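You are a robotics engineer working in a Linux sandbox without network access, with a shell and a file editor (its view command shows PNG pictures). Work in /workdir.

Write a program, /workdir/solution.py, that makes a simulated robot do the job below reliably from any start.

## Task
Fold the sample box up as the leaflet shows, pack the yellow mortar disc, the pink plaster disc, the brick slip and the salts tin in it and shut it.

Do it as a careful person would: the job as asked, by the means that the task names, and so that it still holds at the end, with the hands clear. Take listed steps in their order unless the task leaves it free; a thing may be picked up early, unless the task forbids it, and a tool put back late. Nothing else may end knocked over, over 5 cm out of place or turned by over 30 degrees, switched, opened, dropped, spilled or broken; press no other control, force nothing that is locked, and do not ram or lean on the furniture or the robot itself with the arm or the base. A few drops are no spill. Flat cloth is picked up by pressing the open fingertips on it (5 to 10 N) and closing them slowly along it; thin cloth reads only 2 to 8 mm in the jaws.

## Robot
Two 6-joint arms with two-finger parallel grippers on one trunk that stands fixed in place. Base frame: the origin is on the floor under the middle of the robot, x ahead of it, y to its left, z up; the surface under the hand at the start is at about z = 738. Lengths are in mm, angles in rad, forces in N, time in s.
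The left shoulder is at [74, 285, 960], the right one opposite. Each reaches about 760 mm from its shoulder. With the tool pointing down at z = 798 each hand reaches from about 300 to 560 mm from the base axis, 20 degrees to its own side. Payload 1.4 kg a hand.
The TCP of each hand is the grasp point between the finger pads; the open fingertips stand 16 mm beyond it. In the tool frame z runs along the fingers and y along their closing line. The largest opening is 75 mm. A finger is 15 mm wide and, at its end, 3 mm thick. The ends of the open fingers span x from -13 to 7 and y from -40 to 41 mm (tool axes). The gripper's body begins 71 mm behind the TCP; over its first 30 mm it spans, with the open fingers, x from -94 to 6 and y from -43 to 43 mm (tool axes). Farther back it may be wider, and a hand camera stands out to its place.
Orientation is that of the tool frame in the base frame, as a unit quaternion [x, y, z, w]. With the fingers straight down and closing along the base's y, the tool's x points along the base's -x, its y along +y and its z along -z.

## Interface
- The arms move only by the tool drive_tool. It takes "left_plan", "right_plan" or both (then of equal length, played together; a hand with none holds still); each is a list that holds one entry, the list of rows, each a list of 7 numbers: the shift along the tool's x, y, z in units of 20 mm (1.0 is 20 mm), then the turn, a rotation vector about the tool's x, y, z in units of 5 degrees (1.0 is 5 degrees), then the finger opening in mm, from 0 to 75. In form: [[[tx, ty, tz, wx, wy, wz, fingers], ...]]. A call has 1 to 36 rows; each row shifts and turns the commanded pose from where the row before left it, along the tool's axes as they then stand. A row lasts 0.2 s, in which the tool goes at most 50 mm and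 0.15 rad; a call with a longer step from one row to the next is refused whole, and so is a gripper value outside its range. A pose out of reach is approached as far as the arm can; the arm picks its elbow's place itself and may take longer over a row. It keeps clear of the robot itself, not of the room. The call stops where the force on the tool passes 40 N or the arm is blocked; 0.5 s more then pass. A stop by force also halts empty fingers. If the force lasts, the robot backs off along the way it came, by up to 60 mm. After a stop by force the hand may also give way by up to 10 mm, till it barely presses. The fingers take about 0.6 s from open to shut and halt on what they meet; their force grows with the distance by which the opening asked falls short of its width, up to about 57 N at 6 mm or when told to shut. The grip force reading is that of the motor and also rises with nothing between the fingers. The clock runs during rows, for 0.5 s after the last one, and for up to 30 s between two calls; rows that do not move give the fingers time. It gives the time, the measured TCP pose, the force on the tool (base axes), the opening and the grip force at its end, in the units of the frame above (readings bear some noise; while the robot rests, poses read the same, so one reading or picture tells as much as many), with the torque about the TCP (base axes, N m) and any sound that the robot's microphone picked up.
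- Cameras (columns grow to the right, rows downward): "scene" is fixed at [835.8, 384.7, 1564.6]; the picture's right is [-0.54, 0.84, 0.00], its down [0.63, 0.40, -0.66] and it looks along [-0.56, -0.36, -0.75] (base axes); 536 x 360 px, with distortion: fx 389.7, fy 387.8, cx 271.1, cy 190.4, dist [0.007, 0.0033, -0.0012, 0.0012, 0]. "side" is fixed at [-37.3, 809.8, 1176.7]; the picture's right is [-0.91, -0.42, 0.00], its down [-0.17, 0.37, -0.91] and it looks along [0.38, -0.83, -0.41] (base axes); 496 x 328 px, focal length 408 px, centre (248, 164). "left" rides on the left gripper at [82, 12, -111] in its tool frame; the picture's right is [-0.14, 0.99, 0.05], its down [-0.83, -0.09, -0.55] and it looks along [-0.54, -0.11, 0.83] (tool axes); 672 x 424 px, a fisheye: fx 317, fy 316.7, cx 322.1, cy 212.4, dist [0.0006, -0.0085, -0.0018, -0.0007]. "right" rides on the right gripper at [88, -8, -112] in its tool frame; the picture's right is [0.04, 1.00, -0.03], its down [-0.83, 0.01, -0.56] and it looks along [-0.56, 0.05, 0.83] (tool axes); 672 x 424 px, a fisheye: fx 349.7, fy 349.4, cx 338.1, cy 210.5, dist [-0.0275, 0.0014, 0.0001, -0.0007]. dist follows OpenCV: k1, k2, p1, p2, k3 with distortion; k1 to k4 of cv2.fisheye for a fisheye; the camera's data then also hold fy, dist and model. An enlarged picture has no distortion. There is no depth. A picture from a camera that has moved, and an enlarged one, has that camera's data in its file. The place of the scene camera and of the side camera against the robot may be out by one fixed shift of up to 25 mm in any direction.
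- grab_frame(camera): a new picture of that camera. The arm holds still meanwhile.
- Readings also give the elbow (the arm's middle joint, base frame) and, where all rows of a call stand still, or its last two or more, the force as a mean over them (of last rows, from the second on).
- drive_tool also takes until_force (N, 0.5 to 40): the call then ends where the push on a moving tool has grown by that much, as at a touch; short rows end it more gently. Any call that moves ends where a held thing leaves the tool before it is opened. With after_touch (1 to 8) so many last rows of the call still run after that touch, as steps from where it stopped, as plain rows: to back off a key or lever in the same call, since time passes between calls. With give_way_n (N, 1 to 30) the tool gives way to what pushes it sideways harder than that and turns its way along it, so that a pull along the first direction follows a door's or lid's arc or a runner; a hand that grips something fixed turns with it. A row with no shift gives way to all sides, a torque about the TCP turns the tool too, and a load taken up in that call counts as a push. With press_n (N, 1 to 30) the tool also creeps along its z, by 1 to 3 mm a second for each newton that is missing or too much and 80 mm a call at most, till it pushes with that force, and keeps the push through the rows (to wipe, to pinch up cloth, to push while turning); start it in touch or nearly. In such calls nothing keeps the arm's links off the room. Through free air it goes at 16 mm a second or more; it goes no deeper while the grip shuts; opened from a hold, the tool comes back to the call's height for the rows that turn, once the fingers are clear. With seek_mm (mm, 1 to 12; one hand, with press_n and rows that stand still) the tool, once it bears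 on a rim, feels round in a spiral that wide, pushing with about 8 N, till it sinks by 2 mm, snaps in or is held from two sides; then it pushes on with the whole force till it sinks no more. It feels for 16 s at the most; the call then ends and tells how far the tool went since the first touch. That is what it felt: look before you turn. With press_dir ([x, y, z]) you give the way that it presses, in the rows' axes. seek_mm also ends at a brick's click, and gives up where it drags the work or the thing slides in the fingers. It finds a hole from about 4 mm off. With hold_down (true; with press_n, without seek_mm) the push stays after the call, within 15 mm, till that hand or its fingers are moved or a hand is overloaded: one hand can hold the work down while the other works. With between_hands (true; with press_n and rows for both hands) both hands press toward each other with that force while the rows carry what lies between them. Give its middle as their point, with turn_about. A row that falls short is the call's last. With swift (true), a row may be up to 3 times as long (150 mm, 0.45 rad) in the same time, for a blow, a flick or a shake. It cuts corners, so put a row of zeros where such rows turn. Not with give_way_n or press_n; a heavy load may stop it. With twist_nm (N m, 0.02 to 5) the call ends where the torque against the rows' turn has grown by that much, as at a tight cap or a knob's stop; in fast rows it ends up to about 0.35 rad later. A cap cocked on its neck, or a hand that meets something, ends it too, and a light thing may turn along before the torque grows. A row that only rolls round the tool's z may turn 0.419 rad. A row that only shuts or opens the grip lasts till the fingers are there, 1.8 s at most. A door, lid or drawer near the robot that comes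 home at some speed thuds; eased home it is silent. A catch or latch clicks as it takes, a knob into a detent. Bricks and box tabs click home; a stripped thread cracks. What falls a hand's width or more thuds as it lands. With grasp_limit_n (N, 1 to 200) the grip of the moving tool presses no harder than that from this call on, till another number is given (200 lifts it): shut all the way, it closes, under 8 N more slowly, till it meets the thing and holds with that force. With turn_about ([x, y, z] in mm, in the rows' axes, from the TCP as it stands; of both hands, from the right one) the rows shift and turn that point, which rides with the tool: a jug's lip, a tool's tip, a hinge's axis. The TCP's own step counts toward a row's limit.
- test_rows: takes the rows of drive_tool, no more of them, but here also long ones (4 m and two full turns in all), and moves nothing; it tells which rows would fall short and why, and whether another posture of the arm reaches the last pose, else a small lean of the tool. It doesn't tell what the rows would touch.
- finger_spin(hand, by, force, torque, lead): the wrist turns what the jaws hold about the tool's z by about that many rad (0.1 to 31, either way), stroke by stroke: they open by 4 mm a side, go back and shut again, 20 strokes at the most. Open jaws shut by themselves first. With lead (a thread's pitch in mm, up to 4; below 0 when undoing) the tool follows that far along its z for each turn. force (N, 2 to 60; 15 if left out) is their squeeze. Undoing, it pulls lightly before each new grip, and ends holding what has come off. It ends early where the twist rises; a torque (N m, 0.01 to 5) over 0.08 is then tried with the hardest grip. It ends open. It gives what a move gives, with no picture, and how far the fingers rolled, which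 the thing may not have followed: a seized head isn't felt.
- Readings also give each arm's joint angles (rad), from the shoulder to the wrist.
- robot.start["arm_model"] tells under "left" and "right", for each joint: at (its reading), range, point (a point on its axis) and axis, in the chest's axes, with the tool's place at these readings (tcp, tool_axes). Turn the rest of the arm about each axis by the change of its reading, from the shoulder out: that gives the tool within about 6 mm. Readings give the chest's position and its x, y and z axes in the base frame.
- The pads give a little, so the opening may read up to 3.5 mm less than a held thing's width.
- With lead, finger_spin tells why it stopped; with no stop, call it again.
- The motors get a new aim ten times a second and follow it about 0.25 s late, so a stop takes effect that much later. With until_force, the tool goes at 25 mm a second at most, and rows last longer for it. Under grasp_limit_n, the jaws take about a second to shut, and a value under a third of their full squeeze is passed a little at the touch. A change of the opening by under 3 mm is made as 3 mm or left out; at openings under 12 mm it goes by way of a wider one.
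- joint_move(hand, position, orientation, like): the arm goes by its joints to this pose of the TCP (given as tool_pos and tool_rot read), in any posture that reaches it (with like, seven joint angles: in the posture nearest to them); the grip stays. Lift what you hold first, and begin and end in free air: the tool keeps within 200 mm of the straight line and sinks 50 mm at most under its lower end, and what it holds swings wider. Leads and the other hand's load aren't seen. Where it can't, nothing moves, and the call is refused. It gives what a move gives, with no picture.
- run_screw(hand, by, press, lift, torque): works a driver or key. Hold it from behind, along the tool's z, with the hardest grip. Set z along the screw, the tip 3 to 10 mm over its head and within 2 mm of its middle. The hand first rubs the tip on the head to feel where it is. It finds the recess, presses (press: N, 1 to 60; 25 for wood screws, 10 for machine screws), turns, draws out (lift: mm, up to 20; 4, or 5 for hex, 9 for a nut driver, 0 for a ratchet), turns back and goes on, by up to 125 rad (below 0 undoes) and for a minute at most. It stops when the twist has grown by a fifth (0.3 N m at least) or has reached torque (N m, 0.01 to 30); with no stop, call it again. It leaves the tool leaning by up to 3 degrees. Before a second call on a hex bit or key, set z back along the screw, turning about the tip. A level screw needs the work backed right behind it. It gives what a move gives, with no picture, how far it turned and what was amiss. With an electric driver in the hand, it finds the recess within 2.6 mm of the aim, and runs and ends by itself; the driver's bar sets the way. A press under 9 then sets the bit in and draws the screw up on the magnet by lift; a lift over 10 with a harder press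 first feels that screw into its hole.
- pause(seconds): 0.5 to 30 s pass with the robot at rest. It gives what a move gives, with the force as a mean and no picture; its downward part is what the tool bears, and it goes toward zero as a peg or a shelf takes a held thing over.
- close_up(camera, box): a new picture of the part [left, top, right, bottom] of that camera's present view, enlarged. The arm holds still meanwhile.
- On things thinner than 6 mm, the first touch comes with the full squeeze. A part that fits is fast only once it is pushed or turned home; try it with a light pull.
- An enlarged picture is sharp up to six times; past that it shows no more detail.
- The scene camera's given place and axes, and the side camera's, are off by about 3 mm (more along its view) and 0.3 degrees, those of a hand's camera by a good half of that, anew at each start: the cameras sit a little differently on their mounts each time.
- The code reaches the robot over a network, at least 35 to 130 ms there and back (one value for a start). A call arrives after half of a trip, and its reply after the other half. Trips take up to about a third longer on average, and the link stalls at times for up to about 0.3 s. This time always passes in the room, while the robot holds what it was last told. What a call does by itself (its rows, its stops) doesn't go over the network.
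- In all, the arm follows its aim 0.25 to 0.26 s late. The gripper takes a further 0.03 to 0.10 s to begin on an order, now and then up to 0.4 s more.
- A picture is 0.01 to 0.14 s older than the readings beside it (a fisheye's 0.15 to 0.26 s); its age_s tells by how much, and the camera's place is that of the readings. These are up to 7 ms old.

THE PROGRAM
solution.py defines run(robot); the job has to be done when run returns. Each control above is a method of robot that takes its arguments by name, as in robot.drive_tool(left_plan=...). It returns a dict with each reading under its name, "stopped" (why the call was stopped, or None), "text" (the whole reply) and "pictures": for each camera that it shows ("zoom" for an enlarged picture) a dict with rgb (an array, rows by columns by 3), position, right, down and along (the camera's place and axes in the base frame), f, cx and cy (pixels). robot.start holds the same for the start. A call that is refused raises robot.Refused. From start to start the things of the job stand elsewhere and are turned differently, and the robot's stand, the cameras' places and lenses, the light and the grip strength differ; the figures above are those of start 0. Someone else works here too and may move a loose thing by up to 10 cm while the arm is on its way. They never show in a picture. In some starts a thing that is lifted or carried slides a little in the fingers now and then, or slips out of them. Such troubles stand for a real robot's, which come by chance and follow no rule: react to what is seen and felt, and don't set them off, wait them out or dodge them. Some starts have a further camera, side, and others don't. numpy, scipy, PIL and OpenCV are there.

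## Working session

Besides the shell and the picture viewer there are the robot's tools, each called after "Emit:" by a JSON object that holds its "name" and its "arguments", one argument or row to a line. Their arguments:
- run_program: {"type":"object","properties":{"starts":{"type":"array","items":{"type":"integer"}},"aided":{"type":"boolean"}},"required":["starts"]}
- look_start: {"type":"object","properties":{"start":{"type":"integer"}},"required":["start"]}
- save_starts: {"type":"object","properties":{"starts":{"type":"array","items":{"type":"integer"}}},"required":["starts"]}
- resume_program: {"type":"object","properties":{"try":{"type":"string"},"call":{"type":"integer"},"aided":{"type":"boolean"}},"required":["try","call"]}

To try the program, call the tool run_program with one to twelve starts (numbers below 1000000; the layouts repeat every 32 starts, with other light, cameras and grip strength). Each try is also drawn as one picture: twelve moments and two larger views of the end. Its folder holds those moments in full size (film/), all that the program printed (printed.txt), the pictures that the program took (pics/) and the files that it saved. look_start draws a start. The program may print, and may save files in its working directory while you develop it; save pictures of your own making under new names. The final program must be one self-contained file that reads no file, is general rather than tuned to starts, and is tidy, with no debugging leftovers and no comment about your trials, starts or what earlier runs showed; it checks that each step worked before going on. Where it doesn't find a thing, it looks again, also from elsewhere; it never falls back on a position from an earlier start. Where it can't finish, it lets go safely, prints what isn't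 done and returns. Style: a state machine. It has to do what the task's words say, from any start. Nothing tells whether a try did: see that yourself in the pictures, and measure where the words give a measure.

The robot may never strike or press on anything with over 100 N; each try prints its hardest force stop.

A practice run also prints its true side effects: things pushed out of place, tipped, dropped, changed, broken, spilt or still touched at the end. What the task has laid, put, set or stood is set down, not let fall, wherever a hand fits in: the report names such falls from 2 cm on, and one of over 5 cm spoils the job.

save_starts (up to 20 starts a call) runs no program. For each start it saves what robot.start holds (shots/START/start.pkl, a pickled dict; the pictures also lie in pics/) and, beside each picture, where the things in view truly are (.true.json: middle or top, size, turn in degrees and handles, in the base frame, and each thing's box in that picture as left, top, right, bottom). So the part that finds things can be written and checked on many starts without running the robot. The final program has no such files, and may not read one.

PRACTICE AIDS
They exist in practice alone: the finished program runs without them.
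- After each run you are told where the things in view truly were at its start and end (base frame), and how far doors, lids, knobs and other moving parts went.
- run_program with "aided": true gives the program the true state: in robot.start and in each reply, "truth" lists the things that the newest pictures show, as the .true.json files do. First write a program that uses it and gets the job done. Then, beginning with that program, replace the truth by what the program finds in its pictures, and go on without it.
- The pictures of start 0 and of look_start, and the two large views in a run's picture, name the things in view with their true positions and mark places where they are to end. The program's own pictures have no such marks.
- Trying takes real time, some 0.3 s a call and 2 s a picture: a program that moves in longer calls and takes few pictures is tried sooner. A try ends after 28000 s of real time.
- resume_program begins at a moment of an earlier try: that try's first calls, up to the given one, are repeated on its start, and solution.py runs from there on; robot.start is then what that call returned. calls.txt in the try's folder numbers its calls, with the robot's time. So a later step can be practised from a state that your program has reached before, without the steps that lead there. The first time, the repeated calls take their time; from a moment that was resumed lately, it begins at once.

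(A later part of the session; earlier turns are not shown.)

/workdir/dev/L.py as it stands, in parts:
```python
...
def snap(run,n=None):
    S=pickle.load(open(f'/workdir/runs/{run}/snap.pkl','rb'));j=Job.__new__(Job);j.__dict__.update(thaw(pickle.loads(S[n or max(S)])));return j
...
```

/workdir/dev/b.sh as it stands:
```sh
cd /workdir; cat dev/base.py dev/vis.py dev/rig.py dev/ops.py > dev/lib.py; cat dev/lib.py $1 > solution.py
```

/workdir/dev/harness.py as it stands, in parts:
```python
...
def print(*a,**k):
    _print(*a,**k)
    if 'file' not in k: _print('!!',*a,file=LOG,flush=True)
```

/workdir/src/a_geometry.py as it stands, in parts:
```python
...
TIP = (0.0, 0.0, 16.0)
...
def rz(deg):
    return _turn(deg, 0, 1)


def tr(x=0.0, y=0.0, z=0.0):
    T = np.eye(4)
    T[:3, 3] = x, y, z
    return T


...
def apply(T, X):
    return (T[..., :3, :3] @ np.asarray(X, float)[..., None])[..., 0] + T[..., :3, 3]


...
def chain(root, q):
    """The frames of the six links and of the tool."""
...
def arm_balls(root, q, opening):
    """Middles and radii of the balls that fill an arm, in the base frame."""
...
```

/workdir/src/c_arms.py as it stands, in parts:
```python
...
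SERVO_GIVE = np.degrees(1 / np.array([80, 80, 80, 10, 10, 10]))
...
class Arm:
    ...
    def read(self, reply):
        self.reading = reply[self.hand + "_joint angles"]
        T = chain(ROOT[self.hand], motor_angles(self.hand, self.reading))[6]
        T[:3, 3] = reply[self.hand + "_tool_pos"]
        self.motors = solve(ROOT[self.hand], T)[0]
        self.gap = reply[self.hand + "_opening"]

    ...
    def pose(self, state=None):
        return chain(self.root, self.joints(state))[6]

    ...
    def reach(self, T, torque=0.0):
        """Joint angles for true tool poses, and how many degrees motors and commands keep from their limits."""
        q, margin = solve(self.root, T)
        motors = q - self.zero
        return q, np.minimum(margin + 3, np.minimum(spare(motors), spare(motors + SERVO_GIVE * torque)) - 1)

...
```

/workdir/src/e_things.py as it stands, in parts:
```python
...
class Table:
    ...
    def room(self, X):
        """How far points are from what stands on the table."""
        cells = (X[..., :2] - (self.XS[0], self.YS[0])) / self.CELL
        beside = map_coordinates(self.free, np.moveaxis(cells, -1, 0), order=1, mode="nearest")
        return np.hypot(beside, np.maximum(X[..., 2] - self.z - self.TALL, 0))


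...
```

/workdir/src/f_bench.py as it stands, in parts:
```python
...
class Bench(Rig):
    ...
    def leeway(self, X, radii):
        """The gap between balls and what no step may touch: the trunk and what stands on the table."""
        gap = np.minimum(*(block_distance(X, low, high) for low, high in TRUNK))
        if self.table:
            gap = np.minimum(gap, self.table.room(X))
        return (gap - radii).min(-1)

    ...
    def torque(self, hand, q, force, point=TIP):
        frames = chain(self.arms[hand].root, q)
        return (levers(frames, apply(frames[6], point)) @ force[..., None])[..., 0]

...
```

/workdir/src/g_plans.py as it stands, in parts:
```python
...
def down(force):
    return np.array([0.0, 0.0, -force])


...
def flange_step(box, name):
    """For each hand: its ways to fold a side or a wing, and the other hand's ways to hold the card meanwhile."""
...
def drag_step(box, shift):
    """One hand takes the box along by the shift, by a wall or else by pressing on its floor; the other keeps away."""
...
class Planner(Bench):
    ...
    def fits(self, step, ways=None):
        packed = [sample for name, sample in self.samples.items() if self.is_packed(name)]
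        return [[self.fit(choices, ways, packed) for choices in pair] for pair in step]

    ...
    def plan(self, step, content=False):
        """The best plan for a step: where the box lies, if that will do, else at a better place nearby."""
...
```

Emit:
{"name": "run_program", "arguments": {
  "starts": [0,1,10],
  "aided": true
}}

```text
start 0: the program ran to its end; ended at 510 s after 266 calls; force stops 0; side effects: none; picture: runs/063_start0/film.png
truly, at the start (base frame, mm): sample box middle [411.0, 42.0, 740.0], turned 15.0 degrees; yellow mortar disc middle [455.0, -254.0, 747.0], turned 60.0 degrees; sample box inside top [411.0, 44.0, 741.0], turned 15.0 degrees; pink plaster disc middle [247.0, -174.0, 747.0], turned -177.0 degrees; brick slip middle [371.0, -262.0, 747.0], turned 89.0 degrees; salts tin middle [307.0, -386.0, 748.0], turned 97.0 degrees; sample box left side middle [290.0, 10.0, 740.0], turned to 0.0 degrees (shut 90.0, open 0.0); sample box left back ear middle [261.0, 122.0, 740.0], turned to 0.0 degrees (shut 90.0, open 0.0); sample box left front ear middle [319.0, -101.0, 740.0], turned to -0.0 degrees (shut 90.0, open 0.0); sample box back wall middle [381.0, 156.0, 740.0], turned to -0.0 degrees (shut 90.0, open 0.0); sample box front wall middle [441.0, -71.0, 740.0], turned to -0.0 degrees (shut 90.0, open 0.0); sample box left lid wing middle [241.0, 239.0, 740.0], turned to 0.0 degrees (shut 90.0, open 0.0); sample box wall top middle [449.0, -102.0, 740.0], turned to -0.0 degrees (shut 90.0, open 0.0); sample box inner wall middle [457.0, -132.0, 740.0], turned to -0.0 degrees (shut 90.0, open 0.0); sample box lid middle [353.0, 264.0, 740.0], turned to 0.0 degrees (shut 90.0, open 0.0); sample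 box right side middle [533.0, 74.0, 740.0], turned to 0.0 degrees (shut 90.0, open 0.0)
truly, at the end (base frame, mm): sample box middle [356.0, -5.0, 740.0], turned 19.0 degrees; yellow mortar disc middle [455.0, -254.0, 747.0], turned 60.0 degrees; sample box inside top [355.0, -4.0, 741.0], turned 19.0 degrees; pink plaster disc middle [348.0, -480.0, 747.0], turned 123.0 degrees; brick slip middle [249.0, -476.0, 747.0], turned 57.0 degrees; salts tin middle [307.0, -386.0, 748.0], turned 97.0 degrees; sample box right back ear middle [413.0, 137.0, 767.0], turned to -0.8 degrees (shut 90.0, open 0.0); sample box left side middle [263.0, -38.0, 768.0], turned to 87.2 degrees (shut 90.0, open 0.0); sample box right side middle [451.0, 28.0, 768.0], turned to 83.5 degrees (shut 90.0, open 0.0); sample box lid middle [280.0, 212.0, 740.0], turned to 0.0 degrees (shut 90.0, open 0.0); sample box right front ear middle [489.0, -81.0, 767.0], turned to -0.8 degrees (shut 90.0, open 0.0); sample box back wall middle [317.0, 106.0, 740.0], turned to -0.0 degrees (shut 90.0, open 0.0); sample box front wall middle [395.0, -116.0, 740.0], turned to 0.0 degrees (shut 90.0, open 0.0); sample box left front ear middle [294.0, -148.0, 767.0], turned to -12.8 degrees (shut 90.0, open 0.0); sample box right lid wing middle [387.0, 253.0, 740.0], turned to 0.2 degrees (shut 90.0, open 0.0); sample box wall top middle [405.0, -146.0, 740.0], turned to -0.0 degrees (shut 90.0, open 0.0)
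truly, parts that move: sample box left side turns from 90 (shut) to 0 (open) degrees: 0 at the start, 0 to 146.8 on the way, 87.2 at the end; sample box left back ear turns from 90 (shut) to 0 (open) degrees: 0 at the start, -27.9 to 0 on the way, -12.8 at the end; sample box left front ear turns from 90 (shut) to 0 (open) degrees: -0 at the start, -27.6 to -0 on the way, -12.8 at the end; sample box back wall turns from 90 (shut) to 0 (open) degrees: -0 at the start, -0 to 0.1 on the way, -0 at the end; sample box front wall turns from 90 (shut) to 0 (open) degrees: -0 at the start, -0 to 0.1 on the way, 0 at the end; sample box left lid wing turns from 90 (shut) to 0 (open) degrees: 0 at the start, 0 to 0 on the way, 0 at the end; sample box wall top turns from 90 (shut) to 0 (open) degrees: -0 at the start, -0 to -0 on the way, -0 at the end; sample box inner wall turns from 90 (shut) to 0 (open) degrees: -0 at the start, -0 to -0 on the way, -0 at the end
sides: the panel doesn't fold over
sides: the panel doesn't fold over
sides: the panel doesn't fold over
266 sides real=428 {'recovering': 3, 'ng the sideR': 2}

start 1: the program ran to its end; ended at 366 s after 194 calls; force stops 0; side effects: none; picture: runs/063_start1/film.png
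truly, at the start (base frame, mm): sample box middle [336.0, 193.0, 741.0], turned 17.0 degrees; yellow mortar disc middle [358.0, -335.0, 749.0], turned 167.0 degrees; sample box inside top [336.0, 194.0, 743.0], turned 17.0 degrees; pink plaster disc middle [448.0, -155.0, 749.0], turned -20.0 degrees; brick slip middle [455.0, 5.0, 752.0], turned 9.0 degrees; salts tin middle [271.0, -141.0, 750.0], turned -53.0 degrees; sample box front wall middle [372.0, 76.0, 741.0], turned to -0.0 degrees (shut 90.0, open 0.0); sample box left front ear middle [260.0, 46.0, 742.0], turned to -0.0 degrees (shut 90.0, open 0.0); sample box wall top middle [381.0, 47.0, 741.0], turned to -0.0 degrees (shut 90.0, open 0.0); sample box inner wall middle [390.0, 18.0, 741.0], turned to -0.0 degrees (shut 90.0, open 0.0); sample box left side middle [225.0, 158.0, 742.0], turned to -0.0 degrees (shut 90.0, open 0.0); sample box right front ear middle [482.0, 114.0, 741.0], turned to 0.0 degrees (shut 90.0, open 0.0); sample box right side middle [447.0, 227.0, 741.0], turned to 0.0 degrees (shut 90.0, open 0.0); sample box back wall middle [300.0, 309.0, 741.0], turned to 0.0 degrees (shut 90.0, open 0.0); sample box left back ear middle [190.0, 273.0, 742.0], turned to -0.0 degrees (shut 90.0, open 0.0); sample box right back ear middle [412.0, 341.0, 741.0], turned to 0.0 degrees (shut 90.0, open 0.0)
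truly, at the end (base frame, mm): sample box middle [353.0, 207.0, 742.0], turned 10.0 degrees; yellow mortar disc middle [358.0, -335.0, 749.0], turned 167.0 degrees; sample box inside top [352.0, 209.0, 743.0], turned 10.0 degrees; pink plaster disc middle [448.0, -155.0, 749.0], turned -20.0 degrees; brick slip middle [426.0, -395.0, 749.0], turned -51.0 degrees; salts tin middle [271.0, -141.0, 750.0], turned -53.0 degrees; sample box right back ear middle [423.0, 342.0, 769.0], turned to -4.7 degrees (shut 90.0, open 0.0); sample box left side middle [238.0, 186.0, 742.0], turned to 0.0 degrees (shut 90.0, open 0.0); sample box left front ear middle [260.0, 70.0, 742.0], turned to 0.1 degrees (shut 90.0, open 0.0); sample box back wall middle [331.0, 327.0, 741.0], turned to -0.0 degrees (shut 90.0, open 0.0); sample box lid middle [310.0, 441.0, 741.0], turned to 0.0 degrees (shut 90.0, open 0.0); sample box front wall middle [375.0, 88.0, 742.0], turned to 0.0 degrees (shut 90.0, open 0.0); sample box right lid wing middle [413.0, 464.0, 742.0], turned to 0.0 degrees (shut 90.0, open 0.0); sample box wall top middle [380.0, 58.0, 742.0], turned to -0.0 degrees (shut 90.0, open 0.0); sample box right side middle [442.0, 224.0, 769.0], turned to 84.5 degrees (shut 90.0, open 0.0); sample box inner wall middle [386.0, 28.0, 742.0], turned to 0.0 degrees (shut 90.0, open 0.0)
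truly, parts that move: sample box front wall turns from 90 (shut) to 0 (open) degrees: -0 at the start, -0 to -0 on the way, 0 at the end; sample box left front ear turns from 90 (shut) to 0 (open) degrees: -0 at the start, -0 to 0.1 on the way, 0.1 at the end; sample box wall top turns from 90 (shut) to 0 (open) degrees: -0 at the start, -0 to -0 on the way, -0 at the end; sample box inner wall turns from 90 (shut) to 0 (open) degrees: -0 at the start, -0 to -0 on the way, 0 at the end; sample box left side turns from 90 (shut) to 0 (open) degrees: -0 at the start, -0 to -0 on the way, 0 at the end; sample box right front ear turns from 90 (shut) to 0 (open) degrees: 0 at the start, -16.3 to 0 on the way, -4.8 at the end; sample box right side turns from 90 (shut) to 0 (open) degrees: 0 at the start, 0 to 142.2 on the way, 84.5 at the end; sample box back wall turns from 90 (shut) to 0 (open) degrees: 0 at the start, 0 to 0 on the way, -0 at the end
sides: the panel doesn't fold over
sides: the panel doesn't fold over
sides: the hands can't slide the box
194 sides real=305 {'ng the sideR': 2, 'recovering': 3}

start 10: the program ran to its end; ended at 382 s after 203 calls; force stops 0; side effects: none; picture: runs/063_start10/film.png
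truly, at the start (base frame, mm): sample box middle [485.0, 269.0, 747.0], turned 14.0 degrees; yellow mortar disc middle [704.0, 51.0, 754.0], turned -86.0 degrees; sample box inside top [485.0, 270.0, 748.0], turned 14.0 degrees; pink plaster disc middle [478.0, -128.0, 754.0], turned 21.0 degrees; brick slip middle [542.0, 0.0, 755.0], turned 13.0 degrees; salts tin middle [417.0, 14.0, 755.0], turned 43.0 degrees; sample box left side middle [371.0, 239.0, 747.0], turned to 0.0 degrees (shut 90.0, open 0.0); sample box left front ear middle [400.0, 126.0, 747.0], turned to -0.0 degrees (shut 90.0, open 0.0); sample box left back ear middle [341.0, 353.0, 747.0], turned to 0.0 degrees (shut 90.0, open 0.0); sample box front wall middle [515.0, 154.0, 747.0], turned to -0.0 degrees (shut 90.0, open 0.0); sample box wall top middle [522.0, 126.0, 747.0], turned to -0.0 degrees (shut 90.0, open 0.0); sample box inner wall middle [529.0, 99.0, 747.0], turned to -0.0 degrees (shut 90.0, open 0.0); sample box back wall middle [456.0, 383.0, 747.0], turned to -0.0 degrees (shut 90.0, open 0.0); sample box left lid wing middle [322.0, 469.0, 747.0], turned to 0.0 degrees (shut 90.0, open 0.0); sample box right side middle [600.0, 298.0, 747.0], turned to 0.0 degrees (shut 90.0, open 0.0); sample box lid middle [428.0, 492.0, 747.0], turned to 0.0 degrees (shut 90.0, open 0.0)
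truly, at the end (base frame, mm): sample box middle [464.0, 271.0, 747.0], turned 23.0 degrees; yellow mortar disc middle [704.0, 51.0, 754.0], turned -86.0 degrees; sample box inside top [463.0, 273.0, 748.0], turned 23.0 degrees; pink plaster disc middle [478.0, -128.0, 754.0], turned 21.0 degrees; brick slip middle [542.0, 0.0, 755.0], turned 13.0 degrees; salts tin middle [439.0, -227.0, 755.0], turned 14.0 degrees; sample box left front ear middle [401.0, 117.0, 747.0], turned to 0.0 degrees (shut 90.0, open 0.0); sample box left side middle [355.0, 225.0, 747.0], turned to 0.0 degrees (shut 90.0, open 0.0); sample box lid middle [374.0, 484.0, 747.0], turned to 0.0 degrees (shut 90.0, open 0.0); sample box front wall middle [510.0, 162.0, 747.0], turned to 0.0 degrees (shut 90.0, open 0.0); sample box back wall middle [418.0, 380.0, 747.0], turned to -0.0 degrees (shut 90.0, open 0.0); sample box wall top middle [521.0, 136.0, 747.0], turned to -0.0 degrees (shut 90.0, open 0.0); sample box inner wall middle [533.0, 109.0, 747.0], turned to -0.0 degrees (shut 90.0, open 0.0); sample box right lid wing middle [472.0, 529.0, 747.0], turned to 0.0 degrees (shut 90.0, open 0.0); sample box left lid wing middle [273.0, 445.0, 747.0], turned to 0.0 degrees (shut 90.0, open 0.0); sample box right back ear middle [527.0, 426.0, 748.0], turned to -0.0 degrees (shut 90.0, open 0.0)
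truly, parts that move: sample box left side turns from 90 (shut) to 0 (open) degrees: 0 at the start, 0 to 0 on the way, 0 at the end; sample box left front ear turns from 90 (shut) to 0 (open) degrees: -0 at the start, -0 to -0 on the way, 0 at the end; sample box left back ear turns from 90 (shut) to 0 (open) degrees: 0 at the start, 0 to 0 on the way, 0 at the end; sample box front wall turns from 90 (shut) to 0 (open) degrees: -0 at the start, -0 to -0 on the way, 0 at the end; sample box wall top turns from 90 (shut) to 0 (open) degrees: -0 at the start, -0 to -0 on the way, -0 at the end; sample box inner wall turns from 90 (shut) to 0 (open) degrees: -0 at the start, -0 to -0 on the way, -0 at the end; sample box back wall turns from 90 (shut) to 0 (open) degrees: -0 at the start, -0 to -0 on the way, -0 at the end; sample box left lid wing turns from 90 (shut) to 0 (open) degrees: 0 at the start, 0 to 0 on the way, 0 at the end
sides: stopped in row 11 (right hand): the arm was blocked (hand on something outside); the commanded pose is now the measured one
sides: stopped in row 11 (right hand): the arm was blocked (hand on something outside); the commanded pose is now the measured one
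sides: stopped in row 11 (right hand): the arm was blocked (hand on something outside); the commanded pose is now the measured one
203 sides real=315 {'ng the sideR': 5, 'recovering': 3}
```

```bash
cd /workdir && awk 'NR>10' runs/063_start0/log.txt | grep -v -E "transfer|rise|let_go" | head -52 | cut -c1-110 | awk '{k=$2 $3 $4 $5 $6} k!=p{print} {p=k}'; echo; grep -E "slide|plan|track|!!" runs/063_start1/log.txt | cut -c1-120| head -14; echo; grep -v -E "transfer|rise|let_go|samples" runs/063_start10/log.txt | sed -n 4,26p | cut -c1-110
```

```text
87 track [408.  45.] 15 | 
88  take_hold+5 l[-3 59  0] e[-3 -1 -1] o0 
89  slide+5 l[10 40  0] e[-12  15  -1] o0  box[ 12. -18.  -1.]
90  slide+7 l[12 36  1] e[-10  11  -1] o0  box[ 12. -19.  -1.]
96 track [424.  30.] 14 | 
102  take_hold+5 l[-1 59  0] e[-1 -1 -1] o0 
103  slide+5 l[ 1 57  0] e[-5  5 -1] o0 
104  slide+7 l[ 1 56  0] e[-5  5 -1] o0 
110 track [426.  29.] 14 | 
110 plan 1.7 right [426.  29.] 14 here 1s
115 track [426.  29.] 14 | 
116  take_hold+5 l[ 6 63  1] e[-4  1 -3] o0 
117  pinch_up+4 r[-114  -21    1] e[-2 -3  0] o75 
118  pinch_up+6 r[-109  -20    1] e[-2 -2  1] o63 
119  pinch_up+10 r[-99 -20   6] e[-7 -3  3] o52 sideL=39
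120  pinch_up+12 r[-97 -19   8] e[-2 -1  0] o75 sideL=16
121  pinch_up+14 r[-126  -19    6] e[-1 -1 -2] o75 
122  swing_over+4 r[-151  -19    3] e[ 0 -1  4] o75 
123  swing_over+16 r[-145  -19   19] e[ 0 -1 -1] o75 sideL=32
124  swing_over+16 r[-138  -19   28] e[-4 -1 -5] o75 sideL=44
125  swing_over+16 r[-131  -19   34] e[-7 -1 -5] o75 sideL=54
126  swing_over+16 r[-125  -19   38] e[-9 -1 -5] o75 sideL=61
127  swing_over+16 r[-115  -19   43] e[-6 -1 -2] o75 sideL=73
128  swing_over+16 r[-100  -19   46] e[-2 -1  0] o75 sideL=89
129  swing_over+16 r[-88 -19  44] e[-5  0  0] o75 sideL=103
130  swing_over+16 r[-80 -18  41] e[-4  0  2] o75 sideL=115
131  swing_over+16 r[-72 -18  37] e[-3  0  3] o75 sideL=127
132  swing_over+16 r[-67 -18  32] e[-4  0  5] o75 sideL=136 beL=-2 feL=-2
133  swing_over+16 r[-65 -18  30] e[-6  0  9] o75 sideL=139 beL=-8 feL=-8
134  swing_over+16 r[-64 -18  29] e[-6  0 10] o75 sideL=141 beL=-12 feL=-12
135  swing_over+16 r[-64 -17  29] e[-6  1 10] o75 beL=-16 feL=-16
136  swing_over+16 r[-63 -17  28] e[-6  1 10] o75 sideL=144 beL=-19 feL=-19
138  swing_over+16 r[-62 -17  27] e[-6  1 10] o75 sideL=145 beL=-24 feL=-25
143  swing_over+16 r[-62 -17  27] e[-5  1 11] o75 beL=-27 feL=-27
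144  swing_over+16 r[-62 -17  26] e[-6  1 11] o75 
!! sides: the panel doesn't fold over
144 === recover t=297 real=246
153 track [446.  38.] 17 sideL:87/87 feL:-13/-13 beL:-13/-13 | 
153 === sides t=311 real=259
153 plan -0.6 left [355.   0.] 20 MOVE 18s
157 samples brick None/[ 309. -287.]
160 samples brick [ 310. -286.]/[ 309. -287.]
164 samples brick [ 310. -287.]/[ 309. -287.]
175 track [446.  38.] 17 | 
176  take_hold+3 l[-100    4   21] e[-3  4 -6] o2 sideL=90 box[-3. -1. -1.]
177  slide+5 l[-196  -11   26] e[-1  3 -2] o2  box[-100.  -11.    2.]

71 plan 1.5 left [339. 188.] 17 here 0s
86 plan 1.5 left [339. 188.] 17 here 0s
91 track [339. 187.] 17 | 
!! sides: the panel doesn't fold over
130 track [338. 187.] 17 sideR:82/82 feR:-1/-1 beR:-1/-1 | 
130 plan 1.7 left [338. 187.] 17 here 0s
136 track [338. 187.] 17 | 
!! sides: the panel doesn't fold over
171 track [338. 188.] 18 sideR:84/84 feR:-5/-5 beR:-5/-5 | 
171 plan -0.1 left [385. 225.] 0 MOVE 21s
176 track [338. 188.] 18 | 
178  slide+5 l[115  41  26] e[-3  0 -1] o2  box[21.  8. -8.]
179  slide+7 l[115  41  26] e[-3  0 -1] o30 sideR=84 box[21.  8. -8.]
185 track [356. 202.] 10 sideR:84/84 | 

72 plan 1.0 left [477. 269.] 14 here 0s
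86 plan 1.0 left [477. 269.] 14 here 0s
91 track [477. 269.] 14 | 
92  take_hold+5 r[-48 -77   0] e[-3  3 -5] o0 
93  pinch_up+4 l[106   2   0] e[1 2 0] o70 
94  pinch_up+6 l[104   3   0] e[3 3 0] o61 
95  pinch_up+10 l[78  5 -3] e[-7  5 -8] o29 
96  pinch_up+12 l[87  1  5] e[-2  1 -3] o75 
97  pinch_up+14 l[120   0   5] e[ 1  0 -3] o75 
98  swing_over+4 l[145   1   2] e[2 0 3] o75 sideR=3
99  swing_over+16 l[139   9   9] e[ 3  8 -7] o75 sideR=11 box[-3.  3.  3.]
100  swing_over+16 l[137  14  10] e[  5  13 -13] o75  box[-6.  4.  4.]
101  swing_over+16 l[135  16  10] e[  4  15 -14] o75  box[-7.  5.  5.]
102  swing_over+16 l[133  18  11] e[  3  17 -14] o75  box[-9.  5.  5.]
103  swing_over+16 l[132  19  12] e[  3  18 -14] o75 sideR=14 box[-9.  5.  6.]
104  swing_over+16 l[131  20  11] e[  4  19 -16] o75  box[-10.   6.   6.]
105  swing_over+16 l[131  20  12] e[  4  19 -15] o75  box[-10.   6.   6.]
106  swing_over+16 l[131  20  11] e[  4  19 -16] o75  box[-10.   6.   6.]
107  swing_over+16 l[131  20  11] e[  4  19 -16] o75  box[-11.   6.   6.]
108  swing_over+16 l[131  20  12] e[  4  19 -15] o75  box[-11.   6.   6.]
109  swing_over+16 l[131  20  12] e[  4  19 -16] o75  box[-11.   6.   6.]
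110  swing_over+16 l[131  20  11] e[  3  19 -16] o75  box[-11.   6.   6.]
111  swing_over+16 l[131  21  11] e[  4  19 -16] o75  box[-11.   6.   6.]
```

```bash
cd /workdir && grep -B4 '^!!' runs/063_start10/log.txt | cut -c1-110|head -12; cat > dev/t.py <<'E'
exec(open('dev/L.py').read())
j=snap('063_start10')
for x,y,a in ((477,269,14),(456,271,23)):
    j.box.pose=tr(x,y,j.box.pose[2,3])@rz(a);p=j.plan(flange_step(j.box,'sideR'),True);A=j.arms['right'];T=j.box.pose@p.hold.how;q=A.reach(T)[0];t=j.torque('right',q,down(26))
    print(T[:3,2],q,t,SERVO_GIVE*t,apply(chain(A.root,q+SERVO_GIVE*t)[6],TIP)-apply(T,TIP))
j=snap('063_start0');j.box.angles=dict.fromkeys(j.box.angles,0)
j.box.pose=tr(426,29,j.box.pose[2,3])@rz(14);p=j.plan(flange_step(j.box,'sideL'),True);A=j.arms['left'];T=j.box.pose@p.hold.how;q=A.reach(T)[0];t=j.torque('left',q,down(26))
print(T[:3,2],q,t,SERVO_GIVE*t,apply(chain(A.root,q+SERVO_GIVE*t)[6],TIP)-apply(T,TIP))
j=snap('063_start1');b=j.box;st=drag_step(b,tr(7,4));c=st[0][0];f=j.fits(st,2)[0][0];q,m=j.arms['left'].reach(b.pose@c.poses);X,r=arm_balls(j.arms['left'].root,q,c.openings)
print(f,m.min(1),j.leeway(X,r).min(1),sep='\n');print([ (y,[x for x in range(400,900,10) if j.table.room(np.array([[x,y,750.]]))[0]<3][:1]) for y in range(-100,500,50)])
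E
python3 dev/t.py
```

```text
152 === sides t=305 real=257
152 plan 1.1 left [459. 273.] 24 here 0s
157 track [459. 273.] 24 | 
158  take_hold+5 r[-45 -75   6] e[0 0 0] o0 
!! sides: stopped in row 11 (right hand): the arm was blocked (hand on something outside); the commanded pose 
--
169 === sides t=331 real=277
169 plan 1.1 left [458. 272.] 23 here 0s
174 track [458. 272.] 23 | 
175  take_hold+5 r[-45 -75   3] e[0 0 0] o0 
!! sides: stopped in row 11 (right hand): the arm was blocked (hand on something outside); the commanded pose 
--
[ 0.2  0.6 -0.7] [ 43.8  67.3 -31.6  16.6  20.1  21.9] [ 0.1 15.4  9.1  3.  -1.6 -0.5] [ 0.1 11.   6.5 17.2 -9.  -3.1] [ -99.8 -136.3 -152.7]
[ 0.4  0.5 -0.7] [ 47.6  60.  -15.9   4.3   4.   41.3] [ 0.1 15.4  9.4  3.8 -0.8 -0.5] [ 0.1 11.   6.8 21.6 -4.4 -3.1] [-120.  -155.5 -153.2]
[ 0.2 -0.6 -0.7] [-15.7  40.   24.6   2.1 -35.6   7.5] [-0.   9.9  5.6  1.4  2.4  0.5] [-0.   7.1  4.   7.8 13.8  3.1] [-74.6  63.6 -75. ]
[110.4 110.4 103.3 103.3  63.4  63.4 110.4 110.4 103.3 103.3  63.4  63.4 110.4 110.4 103.3 103.3  63.4  63.4]
[ 19.4  34.6   9.9  38.8  -0.5  31.5  12.7  32.1   3.5  41.4  -6.6  39.7   6.3  28.7  -2.3  41.4 -11.8  47.3]
[  9.1  -4.6  -0.5   4.6  -6.5  13.2   1.7 -10.7  -6.8  -1.9  -9.    6.2  -4.9   4.6 -11.2  -7.8  21.4   0.3]
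[(-100, []), (-50, []), (0, []), (50, []), (100, []), (150, [550]), (200, [550]), (250, [550]), (300, [550]), (350, [550]), (400, [550]), (450, [550])]
```

```bash
cd /workdir && wc -l src/*.py dev/harness.py && cat b.sh && cat src/a_geometry.py src/b_box.py
```

```text
   208 src/a_geometry.py
   125 src/b_box.py
   156 src/c_arms.py
   163 src/d_vision.py
   133 src/e_things.py
   180 src/f_bench.py
   374 src/g_plans.py
   126 src/h_watch.py
   177 src/i_carry.py
   207 src/j_fold.py
   123 src/k_job.py
    88 dev/harness.py
  2060 total
#!/bin/bash
# usage: b.sh "python settings"
cd /workdir; cat src/*.py dev/harness.py > solution.py
echo "RESUME=None;UNTIL=();WATCH=();CAMS=();CHEAT=False;LIMIT=5000;MAXREC=3;$1" >> solution.py
"""Fold the sample box, pack the four samples in it and shut it.

Lengths are in mm, angles in degrees, forces in N; poses are 4x4 matrices.
The box frame lies in the middle of the box's floor, y towards the lid, z up.
"""
from collections import Counter, namedtuple
from contextlib import contextmanager, suppress
from itertools import product

import cv2
import numpy as np
from scipy.ndimage import map_coordinates
from scipy.sparse.csgraph import dijkstra
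from scipy.spatial import KDTree
from scipy.spatial.transform import Rotation

HANDS = ("left", "right")
OTHER = {"left": "right", "right": "left"}
SIDE = {"left": 1, "right": -1}
TIP = (0.0, 0.0, 16.0)
inv = np.linalg.inv
norm = np.linalg.norm


class Trouble(Exception):
    """A step did not go as planned."""


# --------------------------------------------------------------------------
# Geometry
# --------------------------------------------------------------------------

def _turn(deg, i, j):
    a = np.radians(deg)
    T = np.zeros(np.shape(a) + (4, 4)) + np.eye(4)
    T[..., i, i] = T[..., j, j] = np.cos(a)
    T[..., j, i] = np.sin(a)
    T[..., i, j] = -np.sin(a)
    return T


def rx(deg):
    return _turn(deg, 1, 2)


def ry(deg):
    return _turn(deg, 2, 0)


def rz(deg):
    return _turn(deg, 0, 1)


def tr(x=0.0, y=0.0, z=0.0):
    T = np.eye(4)
    T[:3, 3] = x, y, z
    return T


def rigid(v):
    """The pose with shift v[:3] and rotation vector v[3:]."""
    T = tr(*v[:3])
    T[:3, :3] = Rotation.from_rotvec(np.radians(v[3:])).as_matrix()
    return T


def turn_of(T):
    return np.degrees(Rotation.from_matrix(T[..., :3, :3]).as_rotvec())


def yaw_of(T):
    return np.degrees(np.arctan2(T[1, 0], T[0, 0]))


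def wrap(deg, period=360.0):
    return (deg + period / 2) % period - period / 2


def apply(T, X):
    return (T[..., :3, :3] @ np.asarray(X, float)[..., None])[..., 0] + T[..., :3, 3]


def tool(azimuth, tilt=0.0, roll=0.0):
    """Fingers down, rolled about their axis, then tilted towards the azimuth."""
    return rz(azimuth) @ ry(-tilt) @ rz(roll) @ ry(180.0)


def at(place, turn, point=TIP):
    """The tool pose, turned as given, that puts a point of the tool at a place."""
    T = turn.copy()
    T[..., :3, 3] = np.asarray(place, float) - turn[..., :3, :3] @ np.asarray(point, float)
    return T


def between(A, B, shares, point=TIP):
    """Poses on the way from A to B, along which the point goes straight."""
    t = np.asarray(shares, float)[:, None]
    T = np.tile(np.eye(4), (len(t), 1, 1))
    T[:, :3, :3] = A[:3, :3] @ Rotation.from_rotvec(t * np.radians(turn_of(inv(A) @ B))).as_matrix()
    return at((1 - t) * apply(A, point) + t * apply(B, point), T, point)


def block_distance(X, low, high):
    """Distance of points from an axis-parallel block, below zero inside it."""
    d = np.maximum(low - X, X - high)
    return norm(np.maximum(d, 0), axis=-1) + np.minimum(d.max(-1), 0)


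# --------------------------------------------------------------------------
# The arms' build
# --------------------------------------------------------------------------

ROOT = {"left": tr(60, 300, 960), "right": tr(60, -300, 960)}
LOW = np.array([-147.8, -88.0, -88.0, -88.0, -88.0, -118.0])
HIGH = np.array([147.8, 118.0, 85.0, 88.0, 88.0, 118.0])
AXES = (2, 1, 1, 1, 2, 0)
MASSES = ((1, (0, 0, 190), 1.3), (2, (150, 0, 50), 1.0), (3, (60, 0, 30), 0.45),
          (4, (30, 0, 0), 0.4), (6, (-44, 0, -90), 0.6), (6, (70, 0, -115), 0.12))
TRUNK = ((np.array([-80, -440, 740]), np.array([166, 440, 880])),
         (np.array([-60, -50, 0]), np.array([50, 50, 1800])))


def motor_angles(hand, reading):
    """The six joints that move, from the seven that are read."""
    s = 1 if hand == "right" else -1
    q = np.degrees(reading)
    return np.array([s * q[0], q[1], q[3] - 90, q[4], s * (90 - q[5]), s * q[6]])


def chain(root, q):
    """The frames of the six links and of the tool."""
    q = np.moveaxis(q, -1, 0)
    F = [root @ rz(q[0])]
    for step in (tr(20) @ ry(q[1]), tr(0, 0, 264) @ ry(q[2]), tr(245, 0, 60) @ ry(q[3]),
                 tr(74) @ rz(q[4]), rx(q[5]), tr(166.3, 0, -44) @ ry(90.0)):
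        F.append(F[-1] @ step)
    return F


def solve(root, T):
    """Joint angles for tool poses, and how many degrees they keep from the limits."""
    T = inv(root) @ T
    w = apply(T, (-44, 0, -166.3))
    a1 = np.arctan2(w[..., 1], w[..., 0])
    M = rz(-np.degrees(a1)) @ T @ ry(-90.0)
    a5 = np.arcsin(np.clip(M[..., 1, 0], -1, 1))
    a6 = np.arctan2(-M[..., 1, 2], M[..., 1, 1])
    pitch = (np.arctan2(-M[..., 2, 0], M[..., 0, 0]) + 2) % (2 * np.pi) - 2
    r = np.hypot(w[..., 0], w[..., 1]) - 20 - 74 * np.cos(pitch)
    z = w[..., 2] + 74 * np.sin(pitch)
    upper, fore, d = 264.0, np.hypot(245, 60), np.hypot(r, z)
    bend = np.arccos(np.clip((d * d - upper ** 2 - fore ** 2) / (2 * upper * fore), -1, 1))
    a2 = np.arctan2(r, z) - np.arctan2(fore * np.sin(bend), upper + fore * np.cos(bend))
    a3 = bend - np.arctan2(245, 60)
    q = np.degrees(np.stack([a1, a2, a3, pitch - a2 - a3, a5, a6], -1))
    return q, np.minimum(spare(q), 0.4 * (upper + fore - d))


def spare(q):
    return np.minimum(q - LOW, HIGH - q).min(-1)


def levers(F, X):
    """Joint torques (N m) for each newton along x, y and z at the point X."""
    return np.stack([np.cross(F[j][..., :3, k], X - F[j][..., :3, 3]) for j, k in enumerate(AXES)], -2) / 1000


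def weight_torques(F):
    """The torques with which the joints hold the arm up."""
    return sum(9.81 * mass * levers(F, apply(F[link], middle))[..., 2] * (np.arange(6) <= link)
               for link, middle, mass in MASSES)


FINGER = np.array([(x, r - 1, z, r) for z, r, xs in (
    (12, 4, (3, -5)), (0, 4, (3, -6, -16)), (-14, 6, (1, -12, -26)), (-29, 8, (-1, -19, -37)),
    (-45, 10, (-3, -27, -52)), (-64, 13, (-6, -31, -56, -81))) for x in xs], float)
PALM = np.array([(x, y, -86, 18) for x in (-77, -44, -11) for y in (-28, 0, 28)]
                + [(-44, 0, z, 32) for z in (-112, -140, -166)]
                + [(x, 0, -122, 11) for x in (0, 20, 40, 60)] + [(92, 0, -122, 26)], float)
LIMBS = ((3, (70, 0, 62), 40), (3, (37, 0, 10), 36), (3, (0, 0, 0), 42), (2, (200, 0, 60), 36),
         (2, (150, 0, 60), 36), (2, (100, 0, 58), 38), (2, (50, 0, 45), 42), (2, (0, 0, 0), 48),
         (1, (0, 0, 200), 44), (1, (0, 0, 135), 44))
FINGER_BALLS = 2 * len(FINGER)


def hand_balls(opening):
    """Balls (x, y, z, radius) that fill a hand, in its tool frame; the fingers come first."""
    finger = FINGER + np.multiply.outer(opening, (0, 0.5, 0, 0))[..., None, :]
    palm = np.broadcast_to(PALM, finger.shape[:-2] + PALM.shape)
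    return np.concatenate([finger, finger * (1, -1, 1, 1), palm], -2)


def arm_balls(root, q, opening):
    """Middles and radii of the balls that fill an arm, in the base frame."""
    F = chain(root, q)
    balls = hand_balls(opening)
    middles = [apply(F[6][..., None, :, :], balls[..., :3])]
    middles += [apply(F[link], middle)[..., None, :] for link, middle, _ in LIMBS]
    return np.concatenate(middles, -2), np.r_[hand_balls(0.0)[:, 3], [r for _, _, r in LIMBS]]


def ball_gap(one, other):
    """The narrowest gap between two sets of balls."""
    (X, r), (Y, s) = one, other
    square = (X * X).sum(-1)[..., :, None] + (Y * Y).sum(-1)[..., None, :] - 2 * X @ np.swapaxes(Y, -1, -2)
    return (np.sqrt(np.maximum(square, 0)) - r[:, None] - s).min((-1, -2))


# --------------------------------------------------------------------------
# The box
# --------------------------------------------------------------------------

Panel = namedtuple("Panel", "parent crease outline cut")
HALF = 1.5
PIVOT = (0.0, 80.0, 0.0)


class Box:
    """The card's panels, their fold angles and the place of the whole."""

    def __init__(self, size, pose):
        self.pose = pose
        self.resize(size)
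        self.angles = dict.fromkeys(self.panels, 0.0)
        self.marks = {}
        for name, p in self.panels.items():
            counts = (norm(np.roll(p.outline, -1, 0) - p.outline, axis=1) / 6).astype(int)
            if p.cut:
                self.marks[name] = np.concatenate([k + (np.arange(counts[k]) + 0.5) / max(counts[k], 1) for k in p.cut])

    def resize(self, size):
        """Lay out the flat blank. A crease frame has y along the crease and x towards the parent."""
        self.size = np.array(size, float)
        W, D, H, front_ear, back_ear = size
        a, b = W / 2, D / 2
        f, w = b + H, H - 7.3
        L, roll, end = f + D - 11, f + 7, f + H + 5.9
        self.a, self.b, self.H, self.f, self.L, self.w, self.end = a, b, H, f, L, w, end
        tab, half = 0.6 * (a - 8), 0.09 * W
        self.panels = {}

        def add(name, parent, crease, outline, cut):
            self.panels[name] = Panel(parent, crease, np.array(outline, float), list(cut))

        def both(points):
            return points + [(-x, y) for x, y in points[::-1]]

        add("floor", None, np.eye(4), both([(a, -b), (a, b)]), [])
        add("front", "floor", tr(0, -b) @ rz(90), both([(a, -b), (a + 1, -f)]), [0, 2])
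        add("top", "front", tr(0, -f) @ rz(90), both([(a - 3, -f), (a - 3, -roll)]), [0, 2])
        add("inner", "top", tr(0, -roll) @ rz(90),
            both([(a - 3, -roll), (a - 6, -end), (tab + half + 1, -end), (tab + half - 1, -end - 3),
                  (tab - half + 1, -end - 3), (tab - half - 1, -end)]), range(11))
        add("back", "floor", tr(0, b) @ rz(-90), both([(a, b), (a, f)]), [0, 2])
        add("lid", "back", tr(0, f) @ rz(-90), both([(a - 4, f), (a - 4, L)]), [])
        add("flap", "lid", tr(0, L) @ rz(-90), both([(a - 9, L), (a - 21, L + w + 0.4)]), range(3))
        for side, s in (("L", -1), ("R", 1)):
            flip, inward, c = np.array([s, 1]), rz(90 + 90 * s), b - 3.5
            add("side" + side, "floor", tr(s * a) @ inward, flip * [(a, -c), (a + H, -c), (a + H, c), (a, c)], [1])
            for ear, d, far in (("front ear", -1, c + 0.27 * W + front_ear), ("back ear", 1, f + back_ear)):
                add(ear + side, "side" + side, tr(s * a, d * c) @ rz(-90 * d), np.array([s, d]) * [
                    (a + 3, c), (a + 3, far), (a + H - 11.5, far), (a + H - 1.5, far - 20), (a + H - 1.5, c)], range(4))
            add("wing" + side, "lid", tr(s * (a - 5)) @ inward, flip * (np.array([
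                (0, 5), (0.2 * w, 6.5), (0.43 * w, 13), (0.6 * w, 23), (0.8 * w, 37), (w, 54),
                (w, L - f - 23), (0, L - f - 5.5)]) + (a - 5, f)), range(7))

    def frames(self, changed=None):
        """For each panel, the pose that takes its points from the flat blank to their place in the box frame."""
        angles = {**self.angles, **(changed or {})}
        T = {None: np.eye(4)}
        for name, p in self.panels.items():
            T[name] = T[p.parent] @ p.crease @ ry(angles[name]) @ inv(p.crease)
        del T[None]
        return T

    def frame(self, name, changed):
        p = self.panels[name]
        T = p.crease @ ry(changed.get(name, self.angles[name])) @ inv(p.crease)
        return self.frame(p.parent, changed) @ T if p.parent else T

    def family(self, name):
        """A panel and all that hang from it."""
        return [name] + [n for child, p in self.panels.items() if p.parent == name for n in self.family(child)]

    def flat(self, changed=None):
        """The panels that lie on the table, or that a light touch lays there."""
        return [name for name, T in self.frames(changed).items() if T[2, 2] > 0.93]

    def walls(self):
        """The walls that stand."""
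        return [name for name in ("sideL", "sideR", "front") if abs(self.angles[name] - 90) < 20]

    def rims(self, names=None, changed=None):
        """Points on the cut edges, each with its outward direction and its panel's normal, in the box frame."""
        frames, found = self.frames(changed), []
        for name in names or self.marks:
            outline, T = self.panels[name].outline, frames[name]
            k, share = self.marks[name].astype(int), self.marks[name][:, None] % 1
            edge = (np.roll(outline, -1, 0) - outline)[k]
            outward = edge[:, ::-1] * (1, -1) / norm(edge, axis=1)[:, None]
            outward *= np.sign(cv2.contourArea(outline.astype(np.float32), True))
            found.append([(outline[k] + share * edge) @ T[:3, :2].T + T[:3, 3], outward @ T[:3, :2].T,
                          np.tile(T[:3, 2], (len(k), 1))])
        return np.concatenate(found, 1)

    def shadow(self):
        """Points on the table under the panels' outlines, in the box frame."""
        shares = np.linspace(0, 1, 8)[:, None, None]
        corners = [apply(T, np.pad(self.panels[name].outline, ((0, 0), (0, 1)))) for name, T in self.frames().items()]
        points = np.vstack([(shares * X + (1 - shares) * np.roll(X, 1, 0)).reshape(-1, 3) for X in corners]) * (1, 1, 0)
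        return points[np.unique(np.round(points / 12), axis=0, return_index=True)[1]]

    def hides(self, X, eye, changed=None):
        """Which points lie behind the card, seen from the eye; all in the box frame."""
        hidden = np.zeros(len(X), bool)
        for name, T in self.frames(changed).items():
            Y, e, outline = (X - T[:3, 3]) @ T[:3, :3], (eye - T[:3, 3]) @ T[:3, :3], self.panels[name].outline
            hit = (Y + (e - Y) * Y[:, 2:] / (Y[:, 2:] - e[2] + 1e-9))[:, :2]
            hidden |= ((Y[:, 2] * np.sign(e[2]) < -HALF - 0.2)
                       & (block_distance(hit, outline.min(0), outline.max(0)) < 2))
        return hidden

    def distance(self, X, changed=None, skip=()):
        """Distance from the card of points given in the box frame."""
        d = np.full(np.shape(X)[:-1], np.inf)
        for name, T in self.frames(changed).items():
            if name not in skip:
                outline = self.panels[name].outline
                d = np.minimum(d, block_distance((X - T[:3, 3]) @ T[:3, :3],
                                                 np.r_[outline.min(0), -HALF], np.r_[outline.max(0), HALF]))
        return d
```

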